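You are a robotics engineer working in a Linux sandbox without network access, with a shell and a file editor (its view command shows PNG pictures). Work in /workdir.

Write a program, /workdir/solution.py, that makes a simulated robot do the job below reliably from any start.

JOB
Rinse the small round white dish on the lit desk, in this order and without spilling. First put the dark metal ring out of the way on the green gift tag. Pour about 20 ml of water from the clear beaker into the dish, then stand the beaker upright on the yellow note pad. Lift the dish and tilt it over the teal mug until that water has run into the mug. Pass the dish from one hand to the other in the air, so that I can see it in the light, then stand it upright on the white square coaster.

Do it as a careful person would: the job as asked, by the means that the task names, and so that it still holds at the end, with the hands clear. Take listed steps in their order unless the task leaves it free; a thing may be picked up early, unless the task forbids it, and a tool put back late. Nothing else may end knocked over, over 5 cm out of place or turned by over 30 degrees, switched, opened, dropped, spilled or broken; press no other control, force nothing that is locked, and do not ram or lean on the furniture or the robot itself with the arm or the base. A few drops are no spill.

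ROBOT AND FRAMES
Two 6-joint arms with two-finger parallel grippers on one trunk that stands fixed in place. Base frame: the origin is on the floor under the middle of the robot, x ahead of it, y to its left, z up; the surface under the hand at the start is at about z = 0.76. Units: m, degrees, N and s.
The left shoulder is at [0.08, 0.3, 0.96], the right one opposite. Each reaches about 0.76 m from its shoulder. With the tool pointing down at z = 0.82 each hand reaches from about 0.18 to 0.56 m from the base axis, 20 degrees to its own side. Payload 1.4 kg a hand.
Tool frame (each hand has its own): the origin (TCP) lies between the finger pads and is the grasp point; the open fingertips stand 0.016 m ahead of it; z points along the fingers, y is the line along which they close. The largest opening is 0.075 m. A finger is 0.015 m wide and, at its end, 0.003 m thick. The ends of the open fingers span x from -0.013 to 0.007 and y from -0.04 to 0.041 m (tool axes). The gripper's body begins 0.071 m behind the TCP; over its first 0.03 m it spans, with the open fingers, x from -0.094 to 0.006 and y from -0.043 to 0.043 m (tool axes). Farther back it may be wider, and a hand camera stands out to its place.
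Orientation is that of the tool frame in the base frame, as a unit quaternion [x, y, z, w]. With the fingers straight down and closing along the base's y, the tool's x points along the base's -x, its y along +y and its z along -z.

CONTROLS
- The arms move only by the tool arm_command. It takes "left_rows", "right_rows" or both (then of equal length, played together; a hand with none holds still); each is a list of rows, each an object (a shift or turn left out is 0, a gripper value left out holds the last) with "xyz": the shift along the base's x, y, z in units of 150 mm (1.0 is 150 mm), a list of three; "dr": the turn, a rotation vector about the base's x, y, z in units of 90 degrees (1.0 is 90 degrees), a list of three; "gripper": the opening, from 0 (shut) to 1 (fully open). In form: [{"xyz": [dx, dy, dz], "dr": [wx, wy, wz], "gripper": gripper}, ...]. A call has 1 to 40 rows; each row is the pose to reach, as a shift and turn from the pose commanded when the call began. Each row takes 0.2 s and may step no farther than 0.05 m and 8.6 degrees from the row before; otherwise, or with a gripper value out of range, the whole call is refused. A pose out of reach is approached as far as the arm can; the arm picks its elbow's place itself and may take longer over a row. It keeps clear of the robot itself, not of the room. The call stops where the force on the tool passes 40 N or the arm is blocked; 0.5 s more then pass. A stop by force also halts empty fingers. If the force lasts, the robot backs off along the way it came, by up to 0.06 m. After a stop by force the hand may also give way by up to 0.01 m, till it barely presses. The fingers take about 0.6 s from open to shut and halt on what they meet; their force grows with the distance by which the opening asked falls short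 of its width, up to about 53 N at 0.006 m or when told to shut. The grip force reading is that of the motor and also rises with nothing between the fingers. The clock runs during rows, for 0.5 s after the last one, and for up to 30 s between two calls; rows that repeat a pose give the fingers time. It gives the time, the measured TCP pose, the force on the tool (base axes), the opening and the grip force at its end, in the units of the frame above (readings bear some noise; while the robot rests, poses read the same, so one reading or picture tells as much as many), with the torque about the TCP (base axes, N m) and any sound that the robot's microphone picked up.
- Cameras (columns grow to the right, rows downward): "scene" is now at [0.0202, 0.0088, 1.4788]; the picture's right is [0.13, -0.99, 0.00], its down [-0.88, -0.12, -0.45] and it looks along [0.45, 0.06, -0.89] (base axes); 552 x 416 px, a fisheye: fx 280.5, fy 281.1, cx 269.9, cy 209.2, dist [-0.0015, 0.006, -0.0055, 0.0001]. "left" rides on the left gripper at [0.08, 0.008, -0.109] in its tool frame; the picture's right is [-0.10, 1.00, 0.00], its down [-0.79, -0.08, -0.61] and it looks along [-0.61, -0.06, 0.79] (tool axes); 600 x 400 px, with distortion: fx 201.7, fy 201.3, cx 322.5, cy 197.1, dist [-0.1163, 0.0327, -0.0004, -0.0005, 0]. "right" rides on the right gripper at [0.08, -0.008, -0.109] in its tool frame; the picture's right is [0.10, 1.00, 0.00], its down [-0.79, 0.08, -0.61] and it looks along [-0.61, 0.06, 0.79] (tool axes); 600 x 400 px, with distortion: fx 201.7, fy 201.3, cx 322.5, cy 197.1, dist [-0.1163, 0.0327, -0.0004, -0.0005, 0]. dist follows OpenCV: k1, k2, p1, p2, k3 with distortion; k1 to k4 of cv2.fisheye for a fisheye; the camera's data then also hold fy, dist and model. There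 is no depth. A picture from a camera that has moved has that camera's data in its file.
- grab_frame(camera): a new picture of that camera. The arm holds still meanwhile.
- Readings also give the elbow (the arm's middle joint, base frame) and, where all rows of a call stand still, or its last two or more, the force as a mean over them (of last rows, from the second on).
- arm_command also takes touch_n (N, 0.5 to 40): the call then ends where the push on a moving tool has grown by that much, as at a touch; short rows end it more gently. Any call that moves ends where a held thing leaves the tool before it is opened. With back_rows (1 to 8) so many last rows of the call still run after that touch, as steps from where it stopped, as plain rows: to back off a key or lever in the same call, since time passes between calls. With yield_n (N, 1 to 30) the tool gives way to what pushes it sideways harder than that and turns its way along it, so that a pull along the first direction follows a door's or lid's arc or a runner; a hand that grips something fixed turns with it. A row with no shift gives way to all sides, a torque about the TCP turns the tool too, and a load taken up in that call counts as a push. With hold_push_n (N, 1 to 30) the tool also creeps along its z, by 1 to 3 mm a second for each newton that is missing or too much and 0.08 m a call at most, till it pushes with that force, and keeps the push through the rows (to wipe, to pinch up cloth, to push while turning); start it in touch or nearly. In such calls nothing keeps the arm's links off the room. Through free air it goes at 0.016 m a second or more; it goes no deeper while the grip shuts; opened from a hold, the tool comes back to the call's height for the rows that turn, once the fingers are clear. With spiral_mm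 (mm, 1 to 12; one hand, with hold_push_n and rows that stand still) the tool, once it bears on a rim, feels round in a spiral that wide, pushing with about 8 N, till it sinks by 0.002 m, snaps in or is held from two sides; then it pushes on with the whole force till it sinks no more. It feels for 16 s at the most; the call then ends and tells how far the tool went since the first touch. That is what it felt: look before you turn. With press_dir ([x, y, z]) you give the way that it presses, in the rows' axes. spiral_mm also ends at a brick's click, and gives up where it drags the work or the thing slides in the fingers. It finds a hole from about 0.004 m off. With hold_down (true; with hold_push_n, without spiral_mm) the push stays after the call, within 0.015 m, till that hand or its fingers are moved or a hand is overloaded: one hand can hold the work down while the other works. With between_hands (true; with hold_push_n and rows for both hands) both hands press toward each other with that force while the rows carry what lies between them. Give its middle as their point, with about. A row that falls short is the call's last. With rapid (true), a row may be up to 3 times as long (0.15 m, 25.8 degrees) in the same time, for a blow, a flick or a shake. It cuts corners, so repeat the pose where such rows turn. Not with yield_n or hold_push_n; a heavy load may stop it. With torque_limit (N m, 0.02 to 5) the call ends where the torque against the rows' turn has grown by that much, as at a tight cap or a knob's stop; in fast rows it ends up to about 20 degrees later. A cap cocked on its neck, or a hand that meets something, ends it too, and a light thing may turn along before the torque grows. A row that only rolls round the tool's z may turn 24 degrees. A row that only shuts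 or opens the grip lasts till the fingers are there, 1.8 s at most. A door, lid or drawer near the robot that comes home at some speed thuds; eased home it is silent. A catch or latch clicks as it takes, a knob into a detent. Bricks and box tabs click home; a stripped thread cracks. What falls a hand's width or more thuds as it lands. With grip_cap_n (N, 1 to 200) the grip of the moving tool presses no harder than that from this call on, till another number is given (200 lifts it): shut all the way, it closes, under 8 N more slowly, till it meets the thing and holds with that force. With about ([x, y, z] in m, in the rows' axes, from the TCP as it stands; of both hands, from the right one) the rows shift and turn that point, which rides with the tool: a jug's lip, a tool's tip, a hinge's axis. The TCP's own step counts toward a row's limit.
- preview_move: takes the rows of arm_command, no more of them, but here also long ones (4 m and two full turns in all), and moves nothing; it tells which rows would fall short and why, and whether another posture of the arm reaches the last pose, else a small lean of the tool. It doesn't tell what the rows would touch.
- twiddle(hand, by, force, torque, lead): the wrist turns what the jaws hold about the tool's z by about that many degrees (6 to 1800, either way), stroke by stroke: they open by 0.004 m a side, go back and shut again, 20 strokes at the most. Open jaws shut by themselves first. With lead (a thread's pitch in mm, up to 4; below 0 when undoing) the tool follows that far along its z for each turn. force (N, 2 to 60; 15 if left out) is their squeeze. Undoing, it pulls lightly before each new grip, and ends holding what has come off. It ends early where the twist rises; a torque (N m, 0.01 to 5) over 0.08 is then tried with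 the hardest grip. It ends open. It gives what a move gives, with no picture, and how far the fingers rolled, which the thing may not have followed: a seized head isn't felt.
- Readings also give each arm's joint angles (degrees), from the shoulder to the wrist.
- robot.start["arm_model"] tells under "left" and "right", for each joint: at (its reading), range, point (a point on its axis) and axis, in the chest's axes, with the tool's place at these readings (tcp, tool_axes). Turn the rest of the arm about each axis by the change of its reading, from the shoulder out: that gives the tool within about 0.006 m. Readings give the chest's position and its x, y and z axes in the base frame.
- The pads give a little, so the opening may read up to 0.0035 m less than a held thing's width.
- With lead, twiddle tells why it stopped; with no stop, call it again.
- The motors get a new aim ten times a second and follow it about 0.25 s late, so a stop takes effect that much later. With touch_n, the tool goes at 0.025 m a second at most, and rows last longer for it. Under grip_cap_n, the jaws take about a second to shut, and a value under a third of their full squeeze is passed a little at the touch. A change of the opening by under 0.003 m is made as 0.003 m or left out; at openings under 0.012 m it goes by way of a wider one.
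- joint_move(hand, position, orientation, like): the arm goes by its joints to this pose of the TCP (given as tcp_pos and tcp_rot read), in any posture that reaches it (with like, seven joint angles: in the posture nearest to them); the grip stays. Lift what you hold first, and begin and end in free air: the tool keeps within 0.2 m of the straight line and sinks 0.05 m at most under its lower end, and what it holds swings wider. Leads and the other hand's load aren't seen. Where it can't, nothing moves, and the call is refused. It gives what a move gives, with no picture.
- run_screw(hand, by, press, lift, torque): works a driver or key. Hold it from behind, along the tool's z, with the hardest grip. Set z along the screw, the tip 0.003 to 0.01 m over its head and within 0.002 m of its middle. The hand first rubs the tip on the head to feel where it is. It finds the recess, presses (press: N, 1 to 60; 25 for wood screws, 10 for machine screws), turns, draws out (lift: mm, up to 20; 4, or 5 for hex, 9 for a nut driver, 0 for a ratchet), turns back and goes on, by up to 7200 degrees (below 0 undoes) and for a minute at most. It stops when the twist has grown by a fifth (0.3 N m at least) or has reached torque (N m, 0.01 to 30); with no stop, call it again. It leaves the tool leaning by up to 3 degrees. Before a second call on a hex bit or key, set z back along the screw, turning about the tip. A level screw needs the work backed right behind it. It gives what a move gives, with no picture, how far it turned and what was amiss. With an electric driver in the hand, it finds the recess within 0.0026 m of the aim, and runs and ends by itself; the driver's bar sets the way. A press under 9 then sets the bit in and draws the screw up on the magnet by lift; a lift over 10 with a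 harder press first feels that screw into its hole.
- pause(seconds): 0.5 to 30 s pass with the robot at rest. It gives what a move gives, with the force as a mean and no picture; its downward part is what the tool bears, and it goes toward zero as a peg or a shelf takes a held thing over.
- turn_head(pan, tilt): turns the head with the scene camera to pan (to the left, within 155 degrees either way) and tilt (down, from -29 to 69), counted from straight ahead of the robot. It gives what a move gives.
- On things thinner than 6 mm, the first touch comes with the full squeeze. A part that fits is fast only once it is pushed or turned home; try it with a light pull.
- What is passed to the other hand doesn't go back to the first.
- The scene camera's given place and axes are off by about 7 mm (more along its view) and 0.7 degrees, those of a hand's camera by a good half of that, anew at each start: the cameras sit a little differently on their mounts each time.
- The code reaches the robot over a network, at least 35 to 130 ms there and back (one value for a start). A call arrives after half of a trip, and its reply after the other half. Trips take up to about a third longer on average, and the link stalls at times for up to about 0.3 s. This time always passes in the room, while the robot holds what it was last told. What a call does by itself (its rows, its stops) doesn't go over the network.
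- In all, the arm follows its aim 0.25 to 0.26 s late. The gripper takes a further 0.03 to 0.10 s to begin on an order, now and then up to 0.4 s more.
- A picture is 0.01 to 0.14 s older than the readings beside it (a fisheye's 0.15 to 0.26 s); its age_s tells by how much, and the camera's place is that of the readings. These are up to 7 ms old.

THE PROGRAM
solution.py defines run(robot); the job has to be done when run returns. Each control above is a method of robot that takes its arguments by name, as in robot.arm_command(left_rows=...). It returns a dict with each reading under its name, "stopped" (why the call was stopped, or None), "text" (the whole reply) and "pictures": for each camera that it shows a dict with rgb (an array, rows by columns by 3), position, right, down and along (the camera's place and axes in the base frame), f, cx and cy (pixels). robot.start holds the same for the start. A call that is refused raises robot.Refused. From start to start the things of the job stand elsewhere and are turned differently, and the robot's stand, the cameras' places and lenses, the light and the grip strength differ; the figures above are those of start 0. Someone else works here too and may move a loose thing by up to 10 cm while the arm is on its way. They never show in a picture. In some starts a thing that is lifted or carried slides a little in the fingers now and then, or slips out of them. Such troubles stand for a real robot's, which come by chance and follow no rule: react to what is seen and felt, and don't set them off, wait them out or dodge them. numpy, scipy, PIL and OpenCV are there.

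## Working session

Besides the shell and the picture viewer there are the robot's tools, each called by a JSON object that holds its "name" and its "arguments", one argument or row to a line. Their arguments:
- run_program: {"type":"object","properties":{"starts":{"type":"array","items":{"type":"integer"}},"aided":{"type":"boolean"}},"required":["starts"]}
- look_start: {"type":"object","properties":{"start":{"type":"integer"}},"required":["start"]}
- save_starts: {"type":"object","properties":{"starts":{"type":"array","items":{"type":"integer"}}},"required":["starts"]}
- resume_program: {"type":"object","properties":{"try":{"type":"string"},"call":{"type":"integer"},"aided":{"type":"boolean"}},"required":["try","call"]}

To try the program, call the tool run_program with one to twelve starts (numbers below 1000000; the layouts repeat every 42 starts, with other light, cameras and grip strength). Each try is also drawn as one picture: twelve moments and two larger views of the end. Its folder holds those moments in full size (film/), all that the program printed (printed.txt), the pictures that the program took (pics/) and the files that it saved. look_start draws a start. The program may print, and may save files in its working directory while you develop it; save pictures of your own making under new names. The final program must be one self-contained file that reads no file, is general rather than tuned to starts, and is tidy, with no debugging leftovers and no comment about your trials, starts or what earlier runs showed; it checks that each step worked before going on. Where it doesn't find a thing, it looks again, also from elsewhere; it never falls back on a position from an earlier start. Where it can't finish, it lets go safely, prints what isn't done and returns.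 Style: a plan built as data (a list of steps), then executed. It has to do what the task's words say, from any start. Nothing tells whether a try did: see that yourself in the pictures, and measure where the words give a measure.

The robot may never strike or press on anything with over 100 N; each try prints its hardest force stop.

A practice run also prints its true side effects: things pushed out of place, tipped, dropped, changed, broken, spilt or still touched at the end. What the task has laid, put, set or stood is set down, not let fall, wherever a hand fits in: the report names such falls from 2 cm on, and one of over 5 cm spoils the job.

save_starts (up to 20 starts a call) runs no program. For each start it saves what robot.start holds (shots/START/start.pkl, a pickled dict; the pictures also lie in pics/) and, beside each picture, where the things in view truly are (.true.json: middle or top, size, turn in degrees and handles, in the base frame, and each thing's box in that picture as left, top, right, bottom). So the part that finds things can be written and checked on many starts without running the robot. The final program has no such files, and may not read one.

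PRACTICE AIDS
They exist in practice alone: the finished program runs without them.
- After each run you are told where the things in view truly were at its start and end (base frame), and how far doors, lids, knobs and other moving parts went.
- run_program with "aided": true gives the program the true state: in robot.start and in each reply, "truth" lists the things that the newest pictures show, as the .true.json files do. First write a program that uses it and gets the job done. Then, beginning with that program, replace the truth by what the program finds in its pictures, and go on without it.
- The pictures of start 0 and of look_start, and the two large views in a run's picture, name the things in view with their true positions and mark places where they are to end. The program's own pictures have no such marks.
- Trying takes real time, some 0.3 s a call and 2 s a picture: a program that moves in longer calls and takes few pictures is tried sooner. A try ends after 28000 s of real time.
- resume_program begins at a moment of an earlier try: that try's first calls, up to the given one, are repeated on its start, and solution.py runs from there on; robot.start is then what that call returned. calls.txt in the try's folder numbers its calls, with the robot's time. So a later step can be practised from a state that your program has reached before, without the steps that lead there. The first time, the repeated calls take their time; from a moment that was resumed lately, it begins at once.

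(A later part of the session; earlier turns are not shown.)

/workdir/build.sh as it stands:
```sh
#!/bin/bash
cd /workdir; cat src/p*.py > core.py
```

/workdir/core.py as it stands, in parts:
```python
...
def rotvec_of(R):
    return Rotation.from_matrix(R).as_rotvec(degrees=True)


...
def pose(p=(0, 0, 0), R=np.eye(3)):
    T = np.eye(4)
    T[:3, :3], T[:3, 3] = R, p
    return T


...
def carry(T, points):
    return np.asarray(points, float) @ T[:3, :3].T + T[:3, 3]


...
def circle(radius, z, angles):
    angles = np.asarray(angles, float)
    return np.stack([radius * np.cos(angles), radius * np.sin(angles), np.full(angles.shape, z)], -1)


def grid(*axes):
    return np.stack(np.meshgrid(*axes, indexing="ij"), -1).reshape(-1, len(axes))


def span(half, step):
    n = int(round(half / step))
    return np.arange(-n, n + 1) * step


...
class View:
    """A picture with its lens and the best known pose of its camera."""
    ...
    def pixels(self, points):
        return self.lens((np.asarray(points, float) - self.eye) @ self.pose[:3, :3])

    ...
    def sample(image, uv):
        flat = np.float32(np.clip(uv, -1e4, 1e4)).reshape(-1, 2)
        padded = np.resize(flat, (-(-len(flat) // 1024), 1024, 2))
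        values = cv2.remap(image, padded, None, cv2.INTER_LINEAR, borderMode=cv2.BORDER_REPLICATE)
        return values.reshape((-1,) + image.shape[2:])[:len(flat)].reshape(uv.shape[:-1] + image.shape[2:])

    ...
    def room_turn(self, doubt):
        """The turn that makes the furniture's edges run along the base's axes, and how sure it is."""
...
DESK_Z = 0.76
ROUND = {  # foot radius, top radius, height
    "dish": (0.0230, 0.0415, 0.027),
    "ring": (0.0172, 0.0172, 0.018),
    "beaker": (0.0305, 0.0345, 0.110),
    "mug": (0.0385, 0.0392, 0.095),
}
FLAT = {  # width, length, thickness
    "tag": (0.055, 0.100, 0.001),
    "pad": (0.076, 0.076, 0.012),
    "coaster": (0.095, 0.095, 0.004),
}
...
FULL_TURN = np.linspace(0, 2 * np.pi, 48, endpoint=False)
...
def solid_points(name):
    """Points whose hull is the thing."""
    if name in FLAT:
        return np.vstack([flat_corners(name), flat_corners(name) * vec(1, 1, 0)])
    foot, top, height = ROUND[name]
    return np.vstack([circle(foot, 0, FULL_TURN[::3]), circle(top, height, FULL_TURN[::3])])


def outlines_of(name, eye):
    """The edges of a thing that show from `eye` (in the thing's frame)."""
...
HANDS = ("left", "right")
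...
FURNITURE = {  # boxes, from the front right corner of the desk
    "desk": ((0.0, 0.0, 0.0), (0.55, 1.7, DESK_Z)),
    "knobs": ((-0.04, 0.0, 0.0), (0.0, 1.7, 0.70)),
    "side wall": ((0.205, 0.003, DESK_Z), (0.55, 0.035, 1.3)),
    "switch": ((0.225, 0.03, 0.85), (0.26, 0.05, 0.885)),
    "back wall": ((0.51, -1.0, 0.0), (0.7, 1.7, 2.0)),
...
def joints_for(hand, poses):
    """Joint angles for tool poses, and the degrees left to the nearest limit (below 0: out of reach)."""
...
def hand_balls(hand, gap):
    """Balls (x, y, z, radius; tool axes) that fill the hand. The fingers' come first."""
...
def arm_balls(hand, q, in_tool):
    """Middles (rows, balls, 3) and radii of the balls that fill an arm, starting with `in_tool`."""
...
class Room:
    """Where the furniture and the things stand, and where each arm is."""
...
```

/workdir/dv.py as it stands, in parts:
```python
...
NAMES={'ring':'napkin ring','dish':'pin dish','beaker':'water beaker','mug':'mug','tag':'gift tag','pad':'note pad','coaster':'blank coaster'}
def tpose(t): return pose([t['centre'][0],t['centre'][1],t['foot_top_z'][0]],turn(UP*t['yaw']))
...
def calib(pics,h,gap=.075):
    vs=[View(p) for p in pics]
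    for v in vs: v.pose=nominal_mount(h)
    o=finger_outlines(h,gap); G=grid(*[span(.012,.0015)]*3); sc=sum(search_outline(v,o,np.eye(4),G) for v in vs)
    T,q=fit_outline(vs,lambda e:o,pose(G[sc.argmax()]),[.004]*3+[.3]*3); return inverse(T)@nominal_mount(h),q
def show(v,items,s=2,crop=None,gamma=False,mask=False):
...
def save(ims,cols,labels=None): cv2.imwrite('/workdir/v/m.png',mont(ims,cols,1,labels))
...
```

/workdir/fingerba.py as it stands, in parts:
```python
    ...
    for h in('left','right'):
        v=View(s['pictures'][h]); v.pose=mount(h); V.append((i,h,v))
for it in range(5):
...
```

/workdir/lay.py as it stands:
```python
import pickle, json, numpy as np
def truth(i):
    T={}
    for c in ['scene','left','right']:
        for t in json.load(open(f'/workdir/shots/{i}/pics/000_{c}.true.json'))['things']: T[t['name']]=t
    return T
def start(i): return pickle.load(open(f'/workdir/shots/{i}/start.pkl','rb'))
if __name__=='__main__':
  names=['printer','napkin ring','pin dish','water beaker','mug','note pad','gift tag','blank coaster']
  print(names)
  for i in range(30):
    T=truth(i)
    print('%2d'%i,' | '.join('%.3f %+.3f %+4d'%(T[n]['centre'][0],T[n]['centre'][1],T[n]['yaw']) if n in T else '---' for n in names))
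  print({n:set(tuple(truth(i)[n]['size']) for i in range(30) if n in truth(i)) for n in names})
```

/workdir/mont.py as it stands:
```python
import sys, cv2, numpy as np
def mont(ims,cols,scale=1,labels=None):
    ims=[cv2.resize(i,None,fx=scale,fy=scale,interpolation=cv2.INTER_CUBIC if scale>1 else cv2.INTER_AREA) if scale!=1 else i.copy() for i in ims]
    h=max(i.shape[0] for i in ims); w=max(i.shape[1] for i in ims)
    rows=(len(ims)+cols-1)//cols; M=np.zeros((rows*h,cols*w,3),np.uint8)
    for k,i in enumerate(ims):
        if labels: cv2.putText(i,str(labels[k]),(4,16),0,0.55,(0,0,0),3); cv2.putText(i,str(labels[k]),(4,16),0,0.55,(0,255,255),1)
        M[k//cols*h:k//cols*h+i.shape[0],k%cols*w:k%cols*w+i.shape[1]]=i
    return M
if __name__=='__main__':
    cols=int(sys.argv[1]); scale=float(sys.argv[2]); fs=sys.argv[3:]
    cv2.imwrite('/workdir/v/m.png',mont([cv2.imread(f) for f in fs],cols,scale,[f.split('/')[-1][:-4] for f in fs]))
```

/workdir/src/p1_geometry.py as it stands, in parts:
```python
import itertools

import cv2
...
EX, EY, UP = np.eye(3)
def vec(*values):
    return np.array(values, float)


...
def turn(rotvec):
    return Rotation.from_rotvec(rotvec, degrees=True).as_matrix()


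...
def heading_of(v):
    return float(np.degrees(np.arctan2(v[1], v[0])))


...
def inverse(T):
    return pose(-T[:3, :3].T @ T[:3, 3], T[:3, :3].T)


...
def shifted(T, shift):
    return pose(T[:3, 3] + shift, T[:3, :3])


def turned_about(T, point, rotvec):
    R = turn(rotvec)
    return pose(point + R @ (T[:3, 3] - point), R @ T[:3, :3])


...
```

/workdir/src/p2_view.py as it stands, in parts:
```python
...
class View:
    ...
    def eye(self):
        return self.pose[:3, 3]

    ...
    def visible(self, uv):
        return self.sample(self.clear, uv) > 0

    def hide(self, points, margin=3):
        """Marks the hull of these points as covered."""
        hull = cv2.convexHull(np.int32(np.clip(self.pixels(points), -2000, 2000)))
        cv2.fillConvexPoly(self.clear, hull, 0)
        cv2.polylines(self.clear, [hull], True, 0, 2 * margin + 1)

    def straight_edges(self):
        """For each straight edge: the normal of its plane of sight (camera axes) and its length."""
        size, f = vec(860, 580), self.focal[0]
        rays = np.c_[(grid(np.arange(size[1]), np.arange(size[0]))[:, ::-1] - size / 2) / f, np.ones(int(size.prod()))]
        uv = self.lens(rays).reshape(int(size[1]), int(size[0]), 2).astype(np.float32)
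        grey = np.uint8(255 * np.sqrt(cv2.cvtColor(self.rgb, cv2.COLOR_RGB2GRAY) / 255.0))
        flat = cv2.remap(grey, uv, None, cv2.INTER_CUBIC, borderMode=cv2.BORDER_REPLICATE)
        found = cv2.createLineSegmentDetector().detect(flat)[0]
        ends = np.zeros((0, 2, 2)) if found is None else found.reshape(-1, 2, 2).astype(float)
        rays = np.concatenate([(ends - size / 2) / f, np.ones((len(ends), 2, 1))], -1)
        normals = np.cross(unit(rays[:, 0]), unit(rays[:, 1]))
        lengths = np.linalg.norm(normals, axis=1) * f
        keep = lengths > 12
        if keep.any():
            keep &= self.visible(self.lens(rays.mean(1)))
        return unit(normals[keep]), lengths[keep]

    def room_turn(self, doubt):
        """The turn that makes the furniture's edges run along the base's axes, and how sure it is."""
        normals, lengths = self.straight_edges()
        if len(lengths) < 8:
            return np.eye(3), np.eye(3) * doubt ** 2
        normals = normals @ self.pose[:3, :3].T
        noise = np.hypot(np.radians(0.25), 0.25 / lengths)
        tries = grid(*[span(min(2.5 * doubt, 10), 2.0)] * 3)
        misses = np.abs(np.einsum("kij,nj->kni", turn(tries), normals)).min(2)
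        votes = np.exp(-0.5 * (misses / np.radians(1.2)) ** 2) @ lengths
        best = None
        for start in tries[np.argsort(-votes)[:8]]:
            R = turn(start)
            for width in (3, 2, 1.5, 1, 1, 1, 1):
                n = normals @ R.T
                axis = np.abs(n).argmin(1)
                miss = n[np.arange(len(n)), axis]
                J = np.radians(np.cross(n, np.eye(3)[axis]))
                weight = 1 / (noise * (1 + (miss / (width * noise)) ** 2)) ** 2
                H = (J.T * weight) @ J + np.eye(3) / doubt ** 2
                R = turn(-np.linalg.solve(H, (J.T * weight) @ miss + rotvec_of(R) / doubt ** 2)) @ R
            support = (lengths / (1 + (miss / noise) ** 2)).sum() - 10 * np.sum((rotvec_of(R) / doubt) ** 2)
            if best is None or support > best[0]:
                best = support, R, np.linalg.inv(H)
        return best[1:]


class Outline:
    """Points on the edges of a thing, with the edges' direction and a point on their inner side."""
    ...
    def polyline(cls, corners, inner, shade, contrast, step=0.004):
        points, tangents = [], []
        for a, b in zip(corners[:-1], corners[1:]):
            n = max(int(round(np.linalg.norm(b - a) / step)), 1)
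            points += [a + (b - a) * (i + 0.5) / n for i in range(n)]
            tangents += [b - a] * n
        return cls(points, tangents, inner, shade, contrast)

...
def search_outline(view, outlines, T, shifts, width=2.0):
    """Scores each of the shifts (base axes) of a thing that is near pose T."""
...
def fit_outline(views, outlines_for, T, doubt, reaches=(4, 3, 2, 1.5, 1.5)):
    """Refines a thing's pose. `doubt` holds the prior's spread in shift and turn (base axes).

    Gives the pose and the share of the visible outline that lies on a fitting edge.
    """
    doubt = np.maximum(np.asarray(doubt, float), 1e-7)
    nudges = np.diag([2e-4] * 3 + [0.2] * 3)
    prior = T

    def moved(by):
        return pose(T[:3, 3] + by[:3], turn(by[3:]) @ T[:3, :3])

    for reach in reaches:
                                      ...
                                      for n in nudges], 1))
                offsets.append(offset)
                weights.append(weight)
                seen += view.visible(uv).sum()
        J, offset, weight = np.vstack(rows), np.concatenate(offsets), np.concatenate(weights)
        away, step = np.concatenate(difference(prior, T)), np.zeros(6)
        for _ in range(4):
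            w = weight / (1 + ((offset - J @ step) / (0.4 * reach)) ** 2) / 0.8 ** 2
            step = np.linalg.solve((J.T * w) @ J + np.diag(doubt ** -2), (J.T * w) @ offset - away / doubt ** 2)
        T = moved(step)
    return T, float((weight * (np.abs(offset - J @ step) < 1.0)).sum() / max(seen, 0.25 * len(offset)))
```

```bash
cd /workdir && ls runs/005_start4 | head -20; python3 -c "
import cv2,glob
fs=sorted(glob.glob('runs/005_*/s01_scene*.png'))
print(fs)
"; python3 mont.py 2 1.6 runs/005_*/s01_scene*.png start0/pics/000_scene.png; python3 lay.py
```

```text
calls.txt
film
film.png
log.txt
pics
printed.txt
s01_scene_.pkl
s01_scene_.png
s02_left_.pkl
s02_left_.png
s03_left_.pkl
s03_left_.png
s04_left_.pkl
s04_left_.png
s05_left_.pkl
s05_left_.png
s06_left_.pkl
s06_left_.png
s07_left_.pkl
s07_left_.png
['runs/005_start13/s01_scene_.png', 'runs/005_start4/s01_scene_.png', 'runs/005_start8/s01_scene_.png']
['printer', 'napkin ring', 'pin dish', 'water beaker', 'mug', 'note pad', 'gift tag', 'blank coaster']
 0 0.661 +0.360  -90 | 0.470 +0.030  -90 | 0.470 +0.030  -90 | 0.470 +0.170  -90 | 0.477 -0.115  +60 | 0.565 +0.165  -90 | 0.699 +0.128 -168 | 0.679 -0.014  +77
 1 0.661 +0.360  -90 | 0.470 +0.030  -90 | 0.470 +0.030  -90 | 0.453 +0.132  -99 | 0.453 -0.100  +33 | 0.599 +0.085 -180 | 0.681 +0.033  -21 | 0.590 -0.010  -90
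 2 0.661 +0.360  -90 | 0.470 +0.030  -90 | 0.470 +0.030  -90 | 0.470 +0.170  -90 | 0.520 -0.139 +113 | 0.565 +0.165  -90 | 0.575 +0.047  -19 | 0.681 -0.097   +6
 3 0.611 +0.310  -90 | 0.420 -0.020  -90 | 0.420 -0.020  -90 | 0.420 +0.120  -90 | 0.401 -0.215 -176 | 0.515 +0.085  +83 | 0.548 -0.009  -70 | 0.655 -0.022 -179
 4 0.661 +0.360  -90 | 0.470 +0.030  -90 | 0.470 +0.030  -90 | 0.470 +0.170  -90 | 0.456 -0.156  -85 | 0.588 +0.129  +81 | 0.687 +0.092  +17 | 0.665 -0.042 -171
 5 0.611 +0.360  -90 | 0.420 +0.030  -90 | 0.420 +0.030  -90 | 0.420 +0.134  -99 | 0.481 -0.133 +132 | 0.535 +0.081   +1 | 0.638 +0.092 -115 | 0.612 -0.062 -179
 6 0.661 +0.260  -90 | 0.470 -0.070  -90 | 0.470 -0.070  -90 | 0.470 +0.070  -90 | 0.519 -0.262 +166 | 0.565 +0.065  -90 | 0.681 -0.003 +167 | 0.673 -0.135 +130
 7 0.611 +0.360  -90 | 0.420 +0.030  -90 | 0.420 +0.030  -90 | 0.420 +0.170  -90 | 0.447 -0.120  +90 | 0.546 +0.097  +92 | 0.660 +0.087  -87 | 0.615 -0.105  +13
 8 0.611 +0.310  -90 | 0.420 -0.020  -90 | 0.420 -0.020  -90 | 0.420 +0.120  -90 | 0.427 -0.179 -130 | 0.515 +0.115  -90 | 0.624 +0.044  +66 | 0.614 -0.087 -101
 9 0.611 +0.310  -90 | 0.420 -0.020  -90 | 0.420 -0.020  -90 | 0.405 +0.078   +5 | 0.451 -0.170 +109 | 0.515 +0.115  -90 | 0.563 +0.012 +110 | 0.592 -0.087   +5
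10 0.661 +0.310  -90 | 0.470 -0.020  -90 | 0.470 -0.020  -90 | 0.466 +0.072  -94 | 0.456 -0.161  +57 | 0.588 +0.073  -83 | 0.676 +0.054 +160 | 0.635 -0.109  -63
11 0.661 +0.360  -90 | 0.470 +0.030  -90 | 0.470 +0.030  -90 | 0.470 +0.170  -90 | 0.501 -0.151  -35 | 0.565 +0.165  -90 | 0.715 +0.015  +93 | 0.601 +0.049 +111
12 0.611 +0.260  -90 | 0.420 -0.070  -90 | 0.420 -0.070  -90 | 0.381 +0.029   +1 | 0.399 -0.246  +79 | 0.515 +0.065  -90 | 0.651 -0.004 -114 | 0.583 -0.166 -133
13 0.611 +0.360  -90 | 0.420 +0.030  -90 | 0.420 +0.030  -90 | 0.420 +0.170  -90 | 0.473 -0.153 +177 | 0.515 +0.165  -90 | 0.673 +0.070  -71 | 0.624 -0.059 +179
14 0.661 +0.260  -90 | 0.470 -0.070  -90 | 0.470 -0.070  -90 | 0.445 +0.032  +29 | 0.454 -0.201  +67 | 0.587 +0.022  -64 | 0.698 +0.000   -5 | 0.708 -0.116 -116
15 --- | 0.470 -0.020  -90 | 0.470 -0.020  -90 | 0.459 +0.070   +1 | 0.426 -0.162  -76 | 0.565 +0.115  -90 | 0.695 -0.048 -166 | 0.599 -0.073  -80
16 0.611 +0.360  -90 | 0.420 +0.030  -90 | 0.420 +0.030  -90 | 0.398 +0.130  -14 | 0.400 -0.087  -23 | 0.515 +0.165  -90 | 0.540 +0.085  -90 | 0.580 -0.086  -18
17 0.661 +0.260  -90 | 0.470 -0.070  -90 | 0.470 -0.070  -90 | 0.470 +0.070  -90 | 0.478 -0.254   +9 | 0.565 +0.065  -90 | 0.605 -0.063  +16 | 0.622 -0.193  -20
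18 0.661 +0.310  -90 | 0.470 -0.020  -90 | 0.470 -0.020  -90 | 0.427 +0.083   -7 | 0.496 -0.204  +88 | 0.565 +0.115  -90 | 0.699 -0.029  -20 | 0.623 -0.142 -177
19 --- | 0.470 -0.020  -90 | 0.470 -0.020  -90 | 0.436 +0.085 +101 | 0.447 -0.177 +128 | 0.565 +0.115  -90 | 0.593 -0.014  +99 | 0.711 +0.002  -66
20 0.661 +0.360  -90 | 0.470 +0.030  -90 | 0.470 +0.030  -90 | 0.470 +0.170  -90 | 0.495 -0.088  +84 | 0.565 +0.165  -90 | 0.640 +0.027  +14 | 0.613 -0.106   +5
21 0.661 +0.360  -90 | 0.470 +0.030  -90 | 0.470 +0.030  -90 | 0.470 +0.170  -90 | 0.495 -0.131 -100 | 0.565 +0.165  -90 | 0.590 +0.085  -90 | 0.630 -0.007  +75
22 --- | 0.470 -0.020  -90 | 0.470 -0.020  -90 | 0.470 +0.120  -90 | 0.476 -0.152 +127 | 0.708 +0.085 -170 | 0.583 +0.051  -31 | 0.622 -0.066  -82
23 0.611 +0.360  -90 | 0.420 +0.030  -90 | 0.420 +0.030  -90 | 0.369 +0.132  -89 | 0.402 -0.151 +140 | 0.533 +0.121 -123 | 0.644 +0.113  +42 | 0.667 -0.041 +126
24 0.611 +0.310  -90 | 0.420 -0.020  -90 | 0.420 -0.020  -90 | 0.398 +0.071   +1 | 0.388 -0.189  +61 | 0.541 +0.019  -71 | 0.645 +0.076 -174 | 0.630 -0.143  -46
25 0.611 +0.360  -90 | 0.420 +0.030  -90 | 0.420 +0.030  -90 | 0.397 +0.131   +9 | 0.479 -0.110  -10 | 0.517 +0.110  +98 | 0.663 +0.099  -13 | 0.629 -0.019 +155
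26 --- | 0.470 -0.020  -90 | 0.470 -0.020  -90 | 0.463 +0.088  -18 | 0.510 -0.180   +6 | 0.565 +0.115  -90 | 0.648 +0.031   +5 | 0.672 -0.096 +113
27 0.611 +0.310  -90 | 0.420 -0.020  -90 | 0.420 -0.020  -90 | 0.409 +0.076   -8 | 0.515 -0.155 -146 | 0.532 +0.088  +81 | 0.545 -0.009 +120 | 0.657 -0.031 +174
28 0.611 +0.310  -90 | 0.420 -0.020  -90 | 0.420 -0.020  -90 | 0.420 +0.120  -90 | 0.482 -0.165 +144 | 0.515 +0.115  -90 | 0.635 +0.076  +44 | 0.610 -0.090  -96
29 --- | 0.520 -0.020  -90 | 0.520 -0.020  -90 | 0.520 +0.120  -90 | 0.560 -0.195  +50 | 0.615 +0.115  -90 | 0.645 +0.004 +160 | 0.738 -0.076 -180
{'printer': {(0.33, 0.438, 0.148)}, 'napkin ring': {(0.036, 0.034, 0.018)}, 'pin dish': {(0.084, 0.084, 0.027)}, 'water beaker': {(0.072, 0.068, 0.11)}, 'mug': {(0.116, 0.078, 0.095)}, 'note pad': {(0.076, 0.076, 0.012)}, 'gift tag': {(0.055, 0.1, 0.001)}, 'blank coaster': {(0.095, 0.095, 0.004)}}
```

View /workdir/v/m.png

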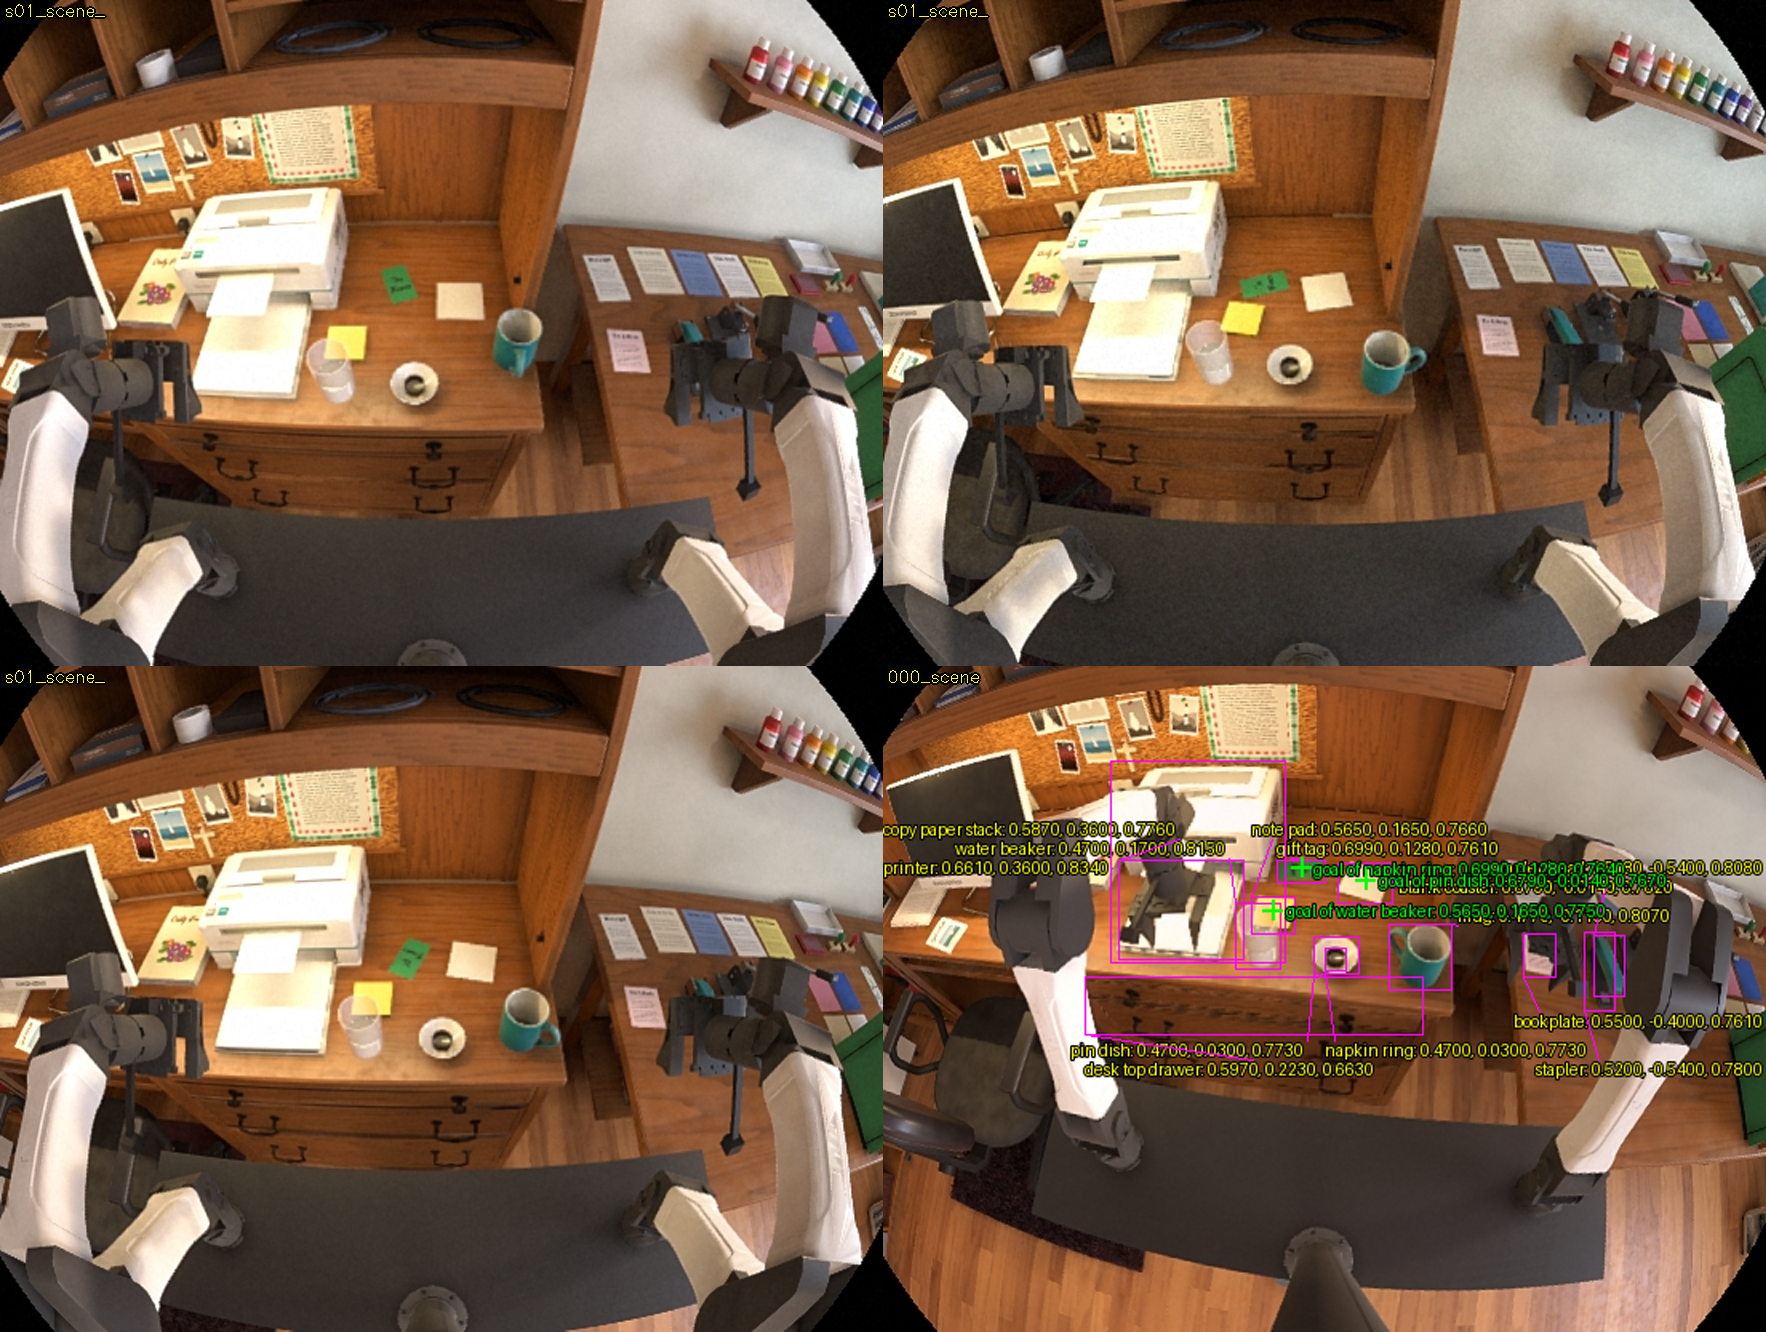

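```bash
cd /workdir && cat > t5.py <<'E'
from dv import *
out={}
ims=[]
for i in range(30):
    s=start(i); T=truth(i); v=View(s['pictures']['scene']); R,C=v.room_turn(1.0); v.pose[:3,:3]=R@v.pose[:3,:3]
    D=tpose(T['pin dish'])[:3,3]
    def col(P): return np.median(v.sample(v.rgb,v.pixels(P)),0)
    for n in FLAT:
        out.setdefault(n,[]).append(col(carry(tpose(T[NAMES[n]]),np.c_[grid(span(.02,.005),span(.02,.005)),np.full(81,FLAT[n][2])])))
    out.setdefault('dish',[]).append(col(D+circle(.034,.02,FULL_TURN)))
    m=tpose(T['mug']); c=carry(m,[-.019,0,0]); out.setdefault('mug',[]).append(col(c+circle(.039,.04,np.pi+np.linspace(-.8,.8,20))))
    b=tpose(T['water beaker'])[:3,3]; out.setdefault('beaker',[]).append(col(b+circle(.032,.03,np.pi+np.linspace(-.8,.8,20))))
    out.setdefault('wood',[]).append(col(D+circle(.06,0,FULL_TURN)))
    if i%3==0:
        g=grid(np.linspace(.55,-.1,325),np.linspace(.8,-.1,450)); P=np.c_[g,np.zeros(len(g))]+[D[0]-.073,D[1]-.228,.76]
        im=v.sample(v.rgb,v.pixels(P).reshape(325,450,2))[:,:,::-1].copy(); cv2.circle(im,(400,275),2,(255,0,255),-1); ims.append(im)
for n,c in out.items():
    c=np.array(c); l=np.log(c+12); print(n,'rgb',np.percentile(c,[5,50,95],axis=0).round().astype(int).tolist(),'g-r',np.percentile(l[:,1]-l[:,0],[3,50,97]).round(2),'b-r',np.percentile(l[:,2]-l[:,0],[3,50,97]).round(2))
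save(ims[:9],3)
E
python3 t5.py
```

```text
tag rgb [[61, 111, 54], [70, 128, 64], [95, 158, 82]] g-r [0.43 0.52 0.6 ] b-r [-0.23 -0.11 -0.02]
pad rgb [[229, 205, 70], [254, 234, 105], [255, 254, 149]] g-r [-0.16 -0.07  0.  ] b-r [-1.24 -0.81 -0.42]
coaster rgb [[207, 179, 139], [246, 218, 168], [255, 252, 206]] g-r [-0.16 -0.11 -0.01] b-r [-0.43 -0.35 -0.17]
dish rgb [[190, 168, 137], [215, 190, 156], [242, 221, 191]] g-r [-0.16 -0.11 -0.04] b-r [-0.37 -0.3  -0.16]
mug rgb [[32, 69, 64], [39, 89, 86], [52, 104, 103]] g-r [0.36 0.67 0.83] b-r [0.3  0.64 0.83]
beaker rgb [[176, 148, 122], [199, 174, 159], [239, 213, 191]] g-r [-0.23 -0.11 -0.07] b-r [-0.41 -0.21 -0.12]
wood rgb [[142, 89, 49], [168, 115, 67], [188, 133, 81]] g-r [-0.47 -0.37 -0.29] b-r [-1.06 -0.85 -0.71]
```

View /workdir/v/m.png

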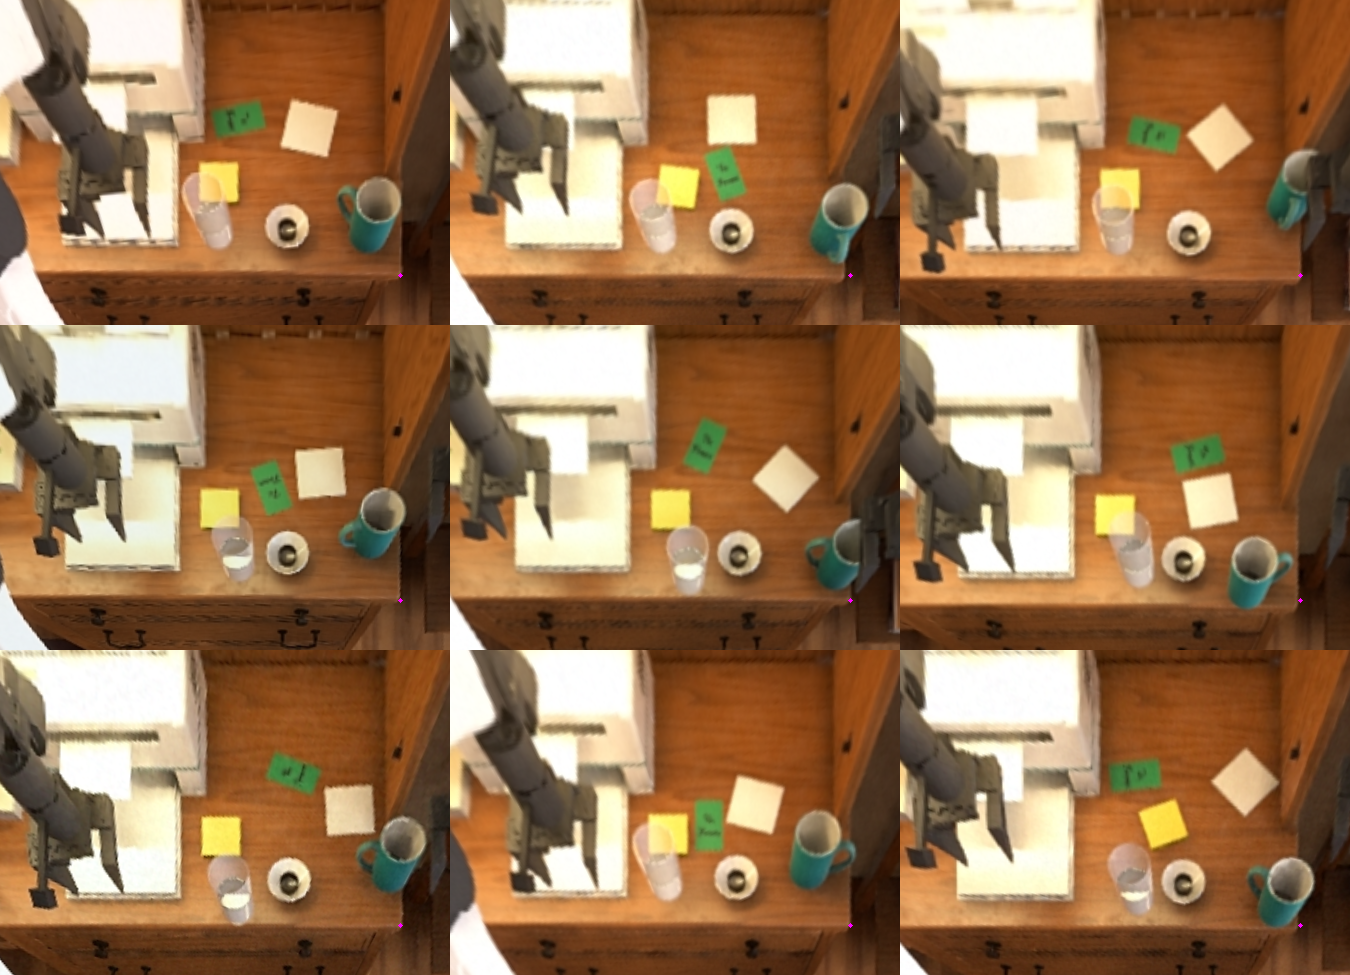

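```bash
cd /workdir && python3 - <<'E'
import re
p='src/p2_view.py'; s=open(p).read()
s=s.replace('''    Gives the pose and the share of the visible outline that lies on a fitting edge.
''','''    Gives the pose, the share of the visible outline that lies on a fitting edge, and the covariance.
''')
s=s.replace('''            step = np.linalg.solve((J.T * w) @ J + np.diag(doubt ** -2), (J.T * w) @ offset - away / doubt ** 2)
''','''            H = (J.T * w) @ J + np.diag(doubt ** -2)
            step = np.linalg.solve(H, (J.T * w) @ offset - away / doubt ** 2)
''')
s=s.replace('''    return T, float((weight * (np.abs(offset - J @ step) < 1.0)).sum() / max(seen, 0.25 * len(offset)))''',
'''    fitting = (weight * (np.abs(offset - J @ step) < 1.0)).sum()
    return T, float(fitting / max(seen, 0.3 * len(offset))), np.linalg.inv(H)''')
s=s.replace('''    def straight_edges(self):''','''    def hide_balls(self, middles, radii):
        for middle, radius in zip(middles, radii):
            if (middle - self.eye) @ self.pose[:3, 2] > radius:
                self.hide(middle + circle(radius, 0, np.arange(8) * np.pi / 4) @ self.pose[:3, :3].T, 1)

    def copy(self):
        other = copy.copy(self)
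        other.clear = self.clear.copy()
        return other

    def straight_edges(self):''')
open(p,'w').write(s)
p='src/p1_geometry.py'; s=open(p).read()
s=s.replace('import itertools\n','import copy\nimport itertools\n'); open(p,'w').write(s)
p='dv.py'; s=open(p).read(); s=s.replace('T,q=fit_outline(','T,q,_=fit_outline('); open(p,'w').write(s)
E
cat > src/p5_find.py <<'E'


# ----------------------------------------------------------------------------
# Finding things in pictures
# ----------------------------------------------------------------------------

TINTS = {  # ranges of log(green / red) and log(blue / green)
    "tag": ((0.2, 1.2), (-1.2, -0.33)), "mug": ((0.15, 1.5), (-0.3, 0.3)), "pad": ((-0.24, 0.1), (-2.0, -0.36)),
    "coaster": ((-0.24, 0.1), (-0.38, 0.1)), "dish": ((-0.26, 0.1), (-0.36, 0.1)), "beaker": ((-0.3, 0.1), (-0.3, 0.15)),
}
WORK_AREA = (vec(0.0, 0.0), vec(0.45, 0.44))  # on the desk, from its front right corner
SEEN_WELL = 0.42


def face_points(name, eye):
    """Points of a thing that show its colour from `eye` (in the thing's frame), however it is turned."""
    if name in FLAT:
        width, _, thickness = FLAT[name]
        return np.vstack([circle(r * width, thickness, FULL_TURN[::4]) for r in (0.25, 0.42)])
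    if name == "dish":
        return circle(0.034, 0.02, FULL_TURN[::2])
    foot, _, height = ROUND[name]
    facing = np.arctan2(eye[1], eye[0]) + np.linspace(-0.9, 0.9, 6)
    return np.vstack([circle(foot, s * height, facing) for s in (0.15, 0.35, 0.55, 0.75)])


def tint_share(view, name, points):
    """For rows of points, the share of the visible ones that has the thing's colour."""
    uv = view.pixels(points)
    seen = view.visible(uv)
    ratios = np.diff(view.sample(view.log, uv), axis=-1)
    low, high = np.array(TINTS[name]).T
    fits = ((ratios > low) & (ratios < high)).all(-1)
    return (fits * seen).sum(-1) / np.maximum(seen.sum(-1), 0.3 * seen.shape[-1])


def find_thing(view, name, T, shifts, turns=(0,), doubt=(0.01, 0.01, 0, 0, 0, 0)):
    """Looks for a thing at these shifts and turns from pose T. Gives its pose, a score and the covariance."""
    tint = np.ones(len(shifts))
    if name in TINTS:
        faces = carry(T, face_points(name, carry(inverse(T), view.eye)))
        tint = np.minimum(tint_share(view, name, faces + shifts[:, None]) / 0.8, 1)
    likely = np.argsort(-tint)[:1500] if name in TINTS else np.arange(len(shifts))
    likely = likely[tint[likely] > 0.3]
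    if not len(likely):
        return T, 0.0, None
    tries = []
    for angle in turns:
        turned = turned_about(T, T[:3, 3], angle * UP)
        scores = search_outline(view, outlines_of(name, carry(inverse(turned), view.eye)), turned, shifts[likely]) * tint[likely]
        tries.append((scores.max(), shifted(turned, shifts[likely[scores.argmax()]]), tint[likely[scores.argmax()]]))
    _, best, best_tint = max(tries, key=lambda t: t[0])
    found, fit, covariance = fit_outline([view], lambda eye: outlines_of(name, eye), best, doubt, (3, 2, 1.5, 1.5))
    return found, fit * best_tint, covariance


def find_on_desk(view, name, corner, z=DESK_Z):
    """Searches the whole work area."""
    near, far = WORK_AREA
    shifts = np.c_[grid(*[span(half, 0.004) for half in (far - near) / 2]) @ np.eye(3)[:2]]
    T = pose([*(corner[:2] + (near + far) / 2), z])
    if name not in FLAT:
        return find_thing(view, name, T, shifts)
    turns = np.arange(0, 180 if name == "tag" else 90, 7.5)
    return find_thing(view, name, T, shifts, turns, (0.01, 0.01, 0, 0, 0, 8))


def find_handle(view, mug):
    """The heading of the mug's handle, or None."""
    view = view.copy()
    view.hide(carry(mug, solid_points("mug")), 1)
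    bow = np.array([(0.056, 0, 0.082), (0.066, 0, 0.076), (0.071, 0, 0.066), (0.072, 0, 0.055), (0.069, 0, 0.044), (0.06, 0, 0.033)])
    headings = np.arange(0, 360, 4)
    shares = tint_share(view, "mug", mug[:3, 3] + np.einsum("kij,nj->kni", turn(np.outer(headings, UP)), bow))
    shares = sum(np.roll(shares, k) for k in (-1, 0, 1)) / 3
    return float(headings[shares.argmax()]) if shares.max() > 0.35 else None


def find_desk(view):
    """The desk's front right corner, from its edges and the paper stack on it, and a score."""
    (front, right, _), (back, left, top) = FURNITURE["tray"]
    stack = vec(front + 0.1, right + 0.1, top)
    desk = vec(0.2, 0.3, DESK_Z)
    outlines = [
        Outline.polyline(np.array([(front, left, DESK_Z), (front, right, DESK_Z), (back, right, DESK_Z)]), stack, "white", 0.5, 0.008),
        Outline.polyline(np.array([(0, 0.6, DESK_Z), (0, 0, DESK_Z), (0.19, 0, DESK_Z)]), desk, "white", 0.25, 0.012),
    ]
    shifts = vec(0.4, -0.25, 0) + grid(span(0.2, 0.005), span(0.25, 0.005), [0])
    scores = search_outline(view, outlines, pose(vec(0.4, -0.25, 0)), shifts - vec(0.4, -0.25, 0))
    found, _, _ = fit_outline([view], lambda eye: outlines, pose(shifts[scores.argmax()]), (0.01, 0.01, 0, 0, 0, 0), (3, 2, 1.5))
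    return found[:3, 3], scores.max()


def unhidden(view, room, name, place=None):
    """The view with all things covered that may stand between the camera and this one."""
    view = view.copy()
    for other, T in room.things.items():
        if other in ROUND and other not in (name, "dish" if name == "ring" else None):
            behind = place is not None and name in ROUND and np.linalg.norm((T[:3, 3] - view.eye)[:2]) > np.linalg.norm((place - view.eye)[:2])
            if not behind and (other != "ring" or name != "dish") and (T[:3, 3] - view.eye) @ view.pose[:3, 2] > 0.03:
                view.hide(carry(T, solid_points(other)), 1)
    return view
E
./build.sh; cat > t6.py <<'E'
from dv import *
import time
E={}
for i in range(30):
    s=start(i); T=truth(i); v=View(s['pictures']['scene']); R,C=v.room_turn(1.0); v.pose[:3,:3]=R@v.pose[:3,:3]
    t0=time.time()
    for h in HANDS:
        P=pose(s[h+'_tcp_pos'],Rotation.from_quat(s[h+'_tcp_rot']).as_matrix()); m,r=arm_balls(h,joints_for(h,P)[0],hand_balls(h,.075)); v.hide_balls(m[0],r)
    room=Room(); room.corner,sc=find_desk(v); D=tpose(T['pin dish'])[:3,3]
    off=room.corner[:2]-(D[:2]-[.073,.228]); line='%2d desk %.2f %s'%(i,sc,(off*1000).round())
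    for n in('mug','dish','beaker','pad','tag','coaster'):
        F,q,C=find_on_desk(unhidden(v,room,n),n,room.corner); room.things[n]=F
        tr=tpose(T[NAMES[n]])
        if n=='mug': tr[:3,3]=carry(tr,[-.019,0,0]); hd=find_handle(v,F); line+=' hd %s'%(None if hd is None else round((hd-T['mug']['yaw']+180)%360-180))
        e=(F[:2,3]-tr[:2,3]-off)*1000; E.setdefault(n,[]).append([*e,q])
        line+=' |%s %.2f %3d %3d'%(n[:3],q,*e)
        if n in FLAT: line+=' %3d'%((heading_of(F[:3,0])-T[NAMES[n]]['yaw']+45)%90-45)
    print(line,'%.1fs'%(time.time()-t0))
for n,e in E.items(): print(n,np.median(e,0).round(2),np.std(e,0).round(2))
E
python3 t6.py
```

```text
 0 desk 0.70 [6. 5.] hd None |mug 0.85   6  -9 |dis 1.00   0  -8 |bea 0.80   2  -8 |pad 1.00   2  -9   0 |tag 1.00   2  -8   0 |coa 1.00   1  -8   0 0.5s
 1 desk 0.73 [-1.  6.] hd None |mug 0.80   6 -12 |dis 1.00   0 -10 |bea 0.88   3 -10 |pad 1.00   2  -9   0 |tag 1.00   3 -10   0 |coa 1.00   1 -10   0 0.6s
 2 desk 0.71 [6. 7.] hd None |mug 0.84   6  -4 |dis 1.00   1  -6 |bea 0.82   3  -7 |pad 1.00   4  -8   0 |tag 1.02   2  -6   0 |coa 0.97   1  -5   0 0.5s
 3 desk 0.61 [-1. 17.] hd -4 |mug 0.71   3 -12 |dis 1.00   0  -7 |bea 0.76   1  -7 |pad 0.95   1  -7   0 |tag 0.98   1  -7   0 |coa 1.00   0  -6   0 0.5s
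 4 desk 0.69 [ 1. 24.] hd -3 |mug 0.76   5 -15 |dis 1.00   1 -11 |bea 0.85   2 -11 |pad 1.00   3 -10   0 |tag 1.00   4 -10   0 |coa 1.00   3 -11   0 0.5s
 5 desk 0.71 [1. 9.] hd None |mug 0.84   3  -8 |dis 1.00   0  -8 |bea 0.97   1  -7 |pad 1.00   0  -8   0 |tag 1.00   1  -7   0 |coa 1.00   0  -8   0 0.5s
 6 desk 0.68 [-7.  3.] hd None |mug 0.81   5  -7 |dis 1.00   1  -5 |bea 0.79   3  -6 |pad 1.00   4  -6   0 |tag 1.00   2  -5   0 |coa 1.00   1  -4   0 0.5s
 7 desk 0.67 [-4.  9.] hd 2 |mug 0.72   6  -7 |dis 1.00   0  -8 |bea 0.83   1  -8 |pad 1.00   0  -7   0 |tag 1.00   0  -7   0 |coa 1.00   1  -6   0 0.5s
 8 desk 0.74 [7. 4.] hd -2 |mug 0.86   2  -8 |dis 1.00   0  -6 |bea 0.86   0  -7 |pad 1.00   0  -7   0 |tag 1.00   0  -6   0 |coa 1.00  -2  -5   0 0.5s
 9 desk 0.74 [9. 2.] hd 7 |mug 0.78   1  -3 |dis 1.00  -2  -4 |bea 0.97   0  -6 |pad 1.00  -1  -6   0 |tag 1.00  -1  -5   0 |coa 1.00  -3  -4   0 0.5s
10 desk 0.73 [-7. 17.] hd None |mug 0.88   6 -12 |dis 1.00   1 -10 |bea 0.79   2 -10 |pad 1.00   4  -9   0 |tag 1.00   4  -9   0 |coa 1.00   2 -11   0 0.5s
11 desk 0.65 [ -5. 185.] hd None |mug 0.00 136 162 |dis 0.98   1 -186 |bea 0.72   2 -186 |pad 1.00   4 -186   0 |tag 0.99   4 -185   0 |coa 0.82 122 162 -20 0.4s
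12 desk 0.66 [6. 1.] hd None |mug 0.78   5  -6 |dis 1.00  -1  -4 |bea 0.81   1  -6 |pad 1.00   0  -5   0 |tag 1.00  -1  -5   0 |coa 1.00  -2  -3   0 0.5s
13 desk 0.62 [ 4. 13.] hd None |mug 0.78   8 -17 |dis 0.98   1 -12 |bea 0.65   0 -10 |pad 0.82   5 -11   0 |tag 1.00   6 -11   0 |coa 0.78   4 -12   0 0.5s
14 desk 0.73 [-0. 11.] hd 1 |mug 0.86   5 -11 |dis 1.00   0  -8 |bea 0.83   1  -9 |pad 0.98   2  -8   0 |tag 1.00   2  -8   0 |coa 0.95   0  -8   0 0.5s
15 desk 0.74 [-1. 13.] hd -4 |mug 0.74  -2 -11 |dis 1.00  -7  -8 |bea 0.78  -5  -9 |pad 1.00  -5  -7   0 |tag 1.00  -5  -8   0 |coa 1.00  -7  -8   0 0.5s
16 desk 0.77 [2. 1.] hd None |mug 0.86   5  -6 |dis 1.00  -1  -6 |bea 0.97   1  -7 |pad 1.00   0  -7   0 |tag 1.00  -1  -6   0 |coa 1.00  -2  -4   0 0.5s
17 desk 0.69 [-7. 19.] hd None |mug 0.67   8 -15 |dis 0.96   1 -10 |bea 0.59   2  -9 |pad 1.03   5  -9   0 |tag 1.00   4  -9   0 |coa 0.98   2 -10   0 0.5s
18 desk 0.69 [1. 0.] hd None |mug 0.74   5  -8 |dis 1.00   0  -7 |bea 0.84   1  -8 |pad 1.02   0  -7   0 |tag 1.00   0  -6   0 |coa 1.00   0  -5   0 0.5s
19 desk 0.73 [4. 7.] hd None |mug 0.75   0   4 |dis 1.00  -2  -1 |bea 0.97   0  -4 |pad 1.00  -3  -5   0 |tag 1.00  -3  -1   0 |coa 1.00  -8  -1   0 0.5s
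20 desk 0.73 [-11.   7.] hd None |mug 0.68   4  -9 |dis 1.00   0  -8 |bea 0.84   1  -7 |pad 0.97   1  -8   0 |tag 1.00   0  -7   0 |coa 1.00   1  -7   0 0.5s
21 desk 0.69 [3. 6.] hd -4 |mug 0.84   7  -9 |dis 1.00   0  -7 |bea 0.67   1  -8 |pad 1.00   2  -8   0 |tag 1.00   2  -7   0 |coa 1.00   0  -7   0 0.5s
22 desk 0.68 [-2. 10.] hd 5 |mug 0.76   6 -11 |dis 1.00   0  -9 |bea 0.74   2  -9 |pad 0.94   2  -8   0 |tag 1.00   3  -8   0 |coa 0.95   2  -9   0 0.5s
23 desk 0.66 [-5. -1.] hd 0 |mug 0.83   2  -6 |dis 1.00   0  -7 |bea 0.79  -1  -8 |pad 1.00   0  -8   0 |tag 1.00   0  -8   0 |coa 1.00  -1  -7   0 0.5s
24 desk 0.68 [ 4. 14.] hd None |mug 0.65  -2 -13 |dis 1.00  -6  -9 |bea 0.76  -3 -10 |pad 1.00  -5  -8   0 |tag 1.00  -4  -8   0 |coa 1.00  -5  -9   0 0.5s
25 desk 0.74 [-2. 10.] hd None |mug 0.91   5  -7 |dis 1.00   0  -5 |bea 0.94   2  -6 |pad 1.00   0  -6   0 |tag 1.00  -1  -6   0 |coa 1.00  -2  -5   0 0.5s
26 desk 0.68 [16. 18.] hd None |mug 0.73   1 -19 |dis 0.54  -9 -14 |bea 0.60  -7 -12 |pad 0.94   0  -7  -1 |tag 1.00   0 -11   0 |coa 0.50  -1 -18   0 0.5s
27 desk 0.72 [7. 4.] hd -2 |mug 0.90   2  -6 |dis 1.00  -1  -5 |bea 0.79   0  -8 |pad 1.00  -1  -7   0 |tag 1.00  -1  -5   0 |coa 1.00  -3  -5   0 0.6s
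28 desk 0.64 [-2. 17.] hd None |mug 0.86   4 -13 |dis 1.00   0 -10 |bea 0.74   1  -9 |pad 0.91   3 -10   0 |tag 1.00   3  -9   0 |coa 1.00   2 -11   0 0.5s
29 desk 0.62 [ 5. 16.] hd None |mug 0.77  12 -14 |dis 1.00   3 -10 |bea 0.67   3  -9 |pad 0.97   7  -9   0 |tag 1.00   6  -9   0 |coa 0.98   6 -10   0 0.5s
mug [ 5.35 -9.3   0.78] [23.88 31.21  0.16]
dish [-0.01 -8.19  1.  ] [ 2.76 32.03  0.08]
beaker [ 1.78 -8.83  0.8 ] [ 2.49 31.92  0.1 ]
pad [ 1.56 -8.28  1.  ] [ 3.02 32.06  0.04]
tag [ 1.42 -7.97  1.  ] [ 3.13 32.02  0.01]
coaster [ 0.69 -7.68  1.  ] [22.25 30.7   0.1 ]
```

```bash
cd /workdir && cat > t5.py <<'E'
from dv import *
ims=[]
for i in (26,19,1,13):
    s=start(i); T=truth(i); v=View(s['pictures']['scene']); R,C=v.room_turn(1.0); v.pose[:3,:3]=R@v.pose[:3,:3]; print(rotvec_of(R),np.sqrt(np.diag(C)))
    D=tpose(T['pin dish'])[:3,3]; c=D-[.073,.228,.76]
    def col(P): return np.diff(np.median(v.sample(v.log,v.pixels(P)),0))
    print(i,col(D+circle(.034,.02,FULL_TURN)),col(tpose(T['blank coaster'])[:3,3]+circle(.03,0,FULL_TURN)))
    m=tpose(T['mug']); m[:3,3]=carry(m,[-.019,0,0]); 
    bow = np.array([(0.056, 0, 0.082), (0.066, 0, 0.076), (0.071, 0, 0.066), (0.072, 0, 0.055), (0.069, 0, 0.044), (0.06, 0, 0.033)])
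    (front, right, _), (back, left, top) = FURNITURE["tray"]
    o=[Outline.polyline(np.array([(front, left, DESK_Z), (front, right, DESK_Z), (back, right, DESK_Z)]), UP, "white", 0.5, 0.008),Outline.polyline(np.array([(0, 0.6, DESK_Z), (0, 0, DESK_Z), (0.19, 0, DESK_Z)]), UP, "white", 0.25, 0.012)]
    u=v.pixels(D)
    ims.append(show(v,[('dish',tpose(T['pin dish'])),('mug',m),([Outline(bow,bow,UP,'white',1)],m,(0,255,255)),(o,pose(c))],3.3,(u[0]-150,u[1]-110,250,150)))
save(ims,2)
E
python3 t5.py
```

```text
[-0.2684  0.0287  0.1743] [0.1137 0.1558 0.0856]
26 [-0.1311 -0.1507] [-0.1058 -0.2456]
[ 0.2185  0.5716 -0.3322] [0.0758 0.1361 0.1045]
19 [-0.1487 -0.161 ] [-0.1295 -0.2495]
[-0.1246  0.4333 -0.1454] [0.0919 0.1447 0.0855]
1 [-0.0448 -0.1245] [ 0.0022 -0.1242]
[-0.1681 -0.0297 -0.028 ] [0.1133 0.1622 0.0872]
13 [-0.0838 -0.1166] [-0.1357 -0.2448]
```

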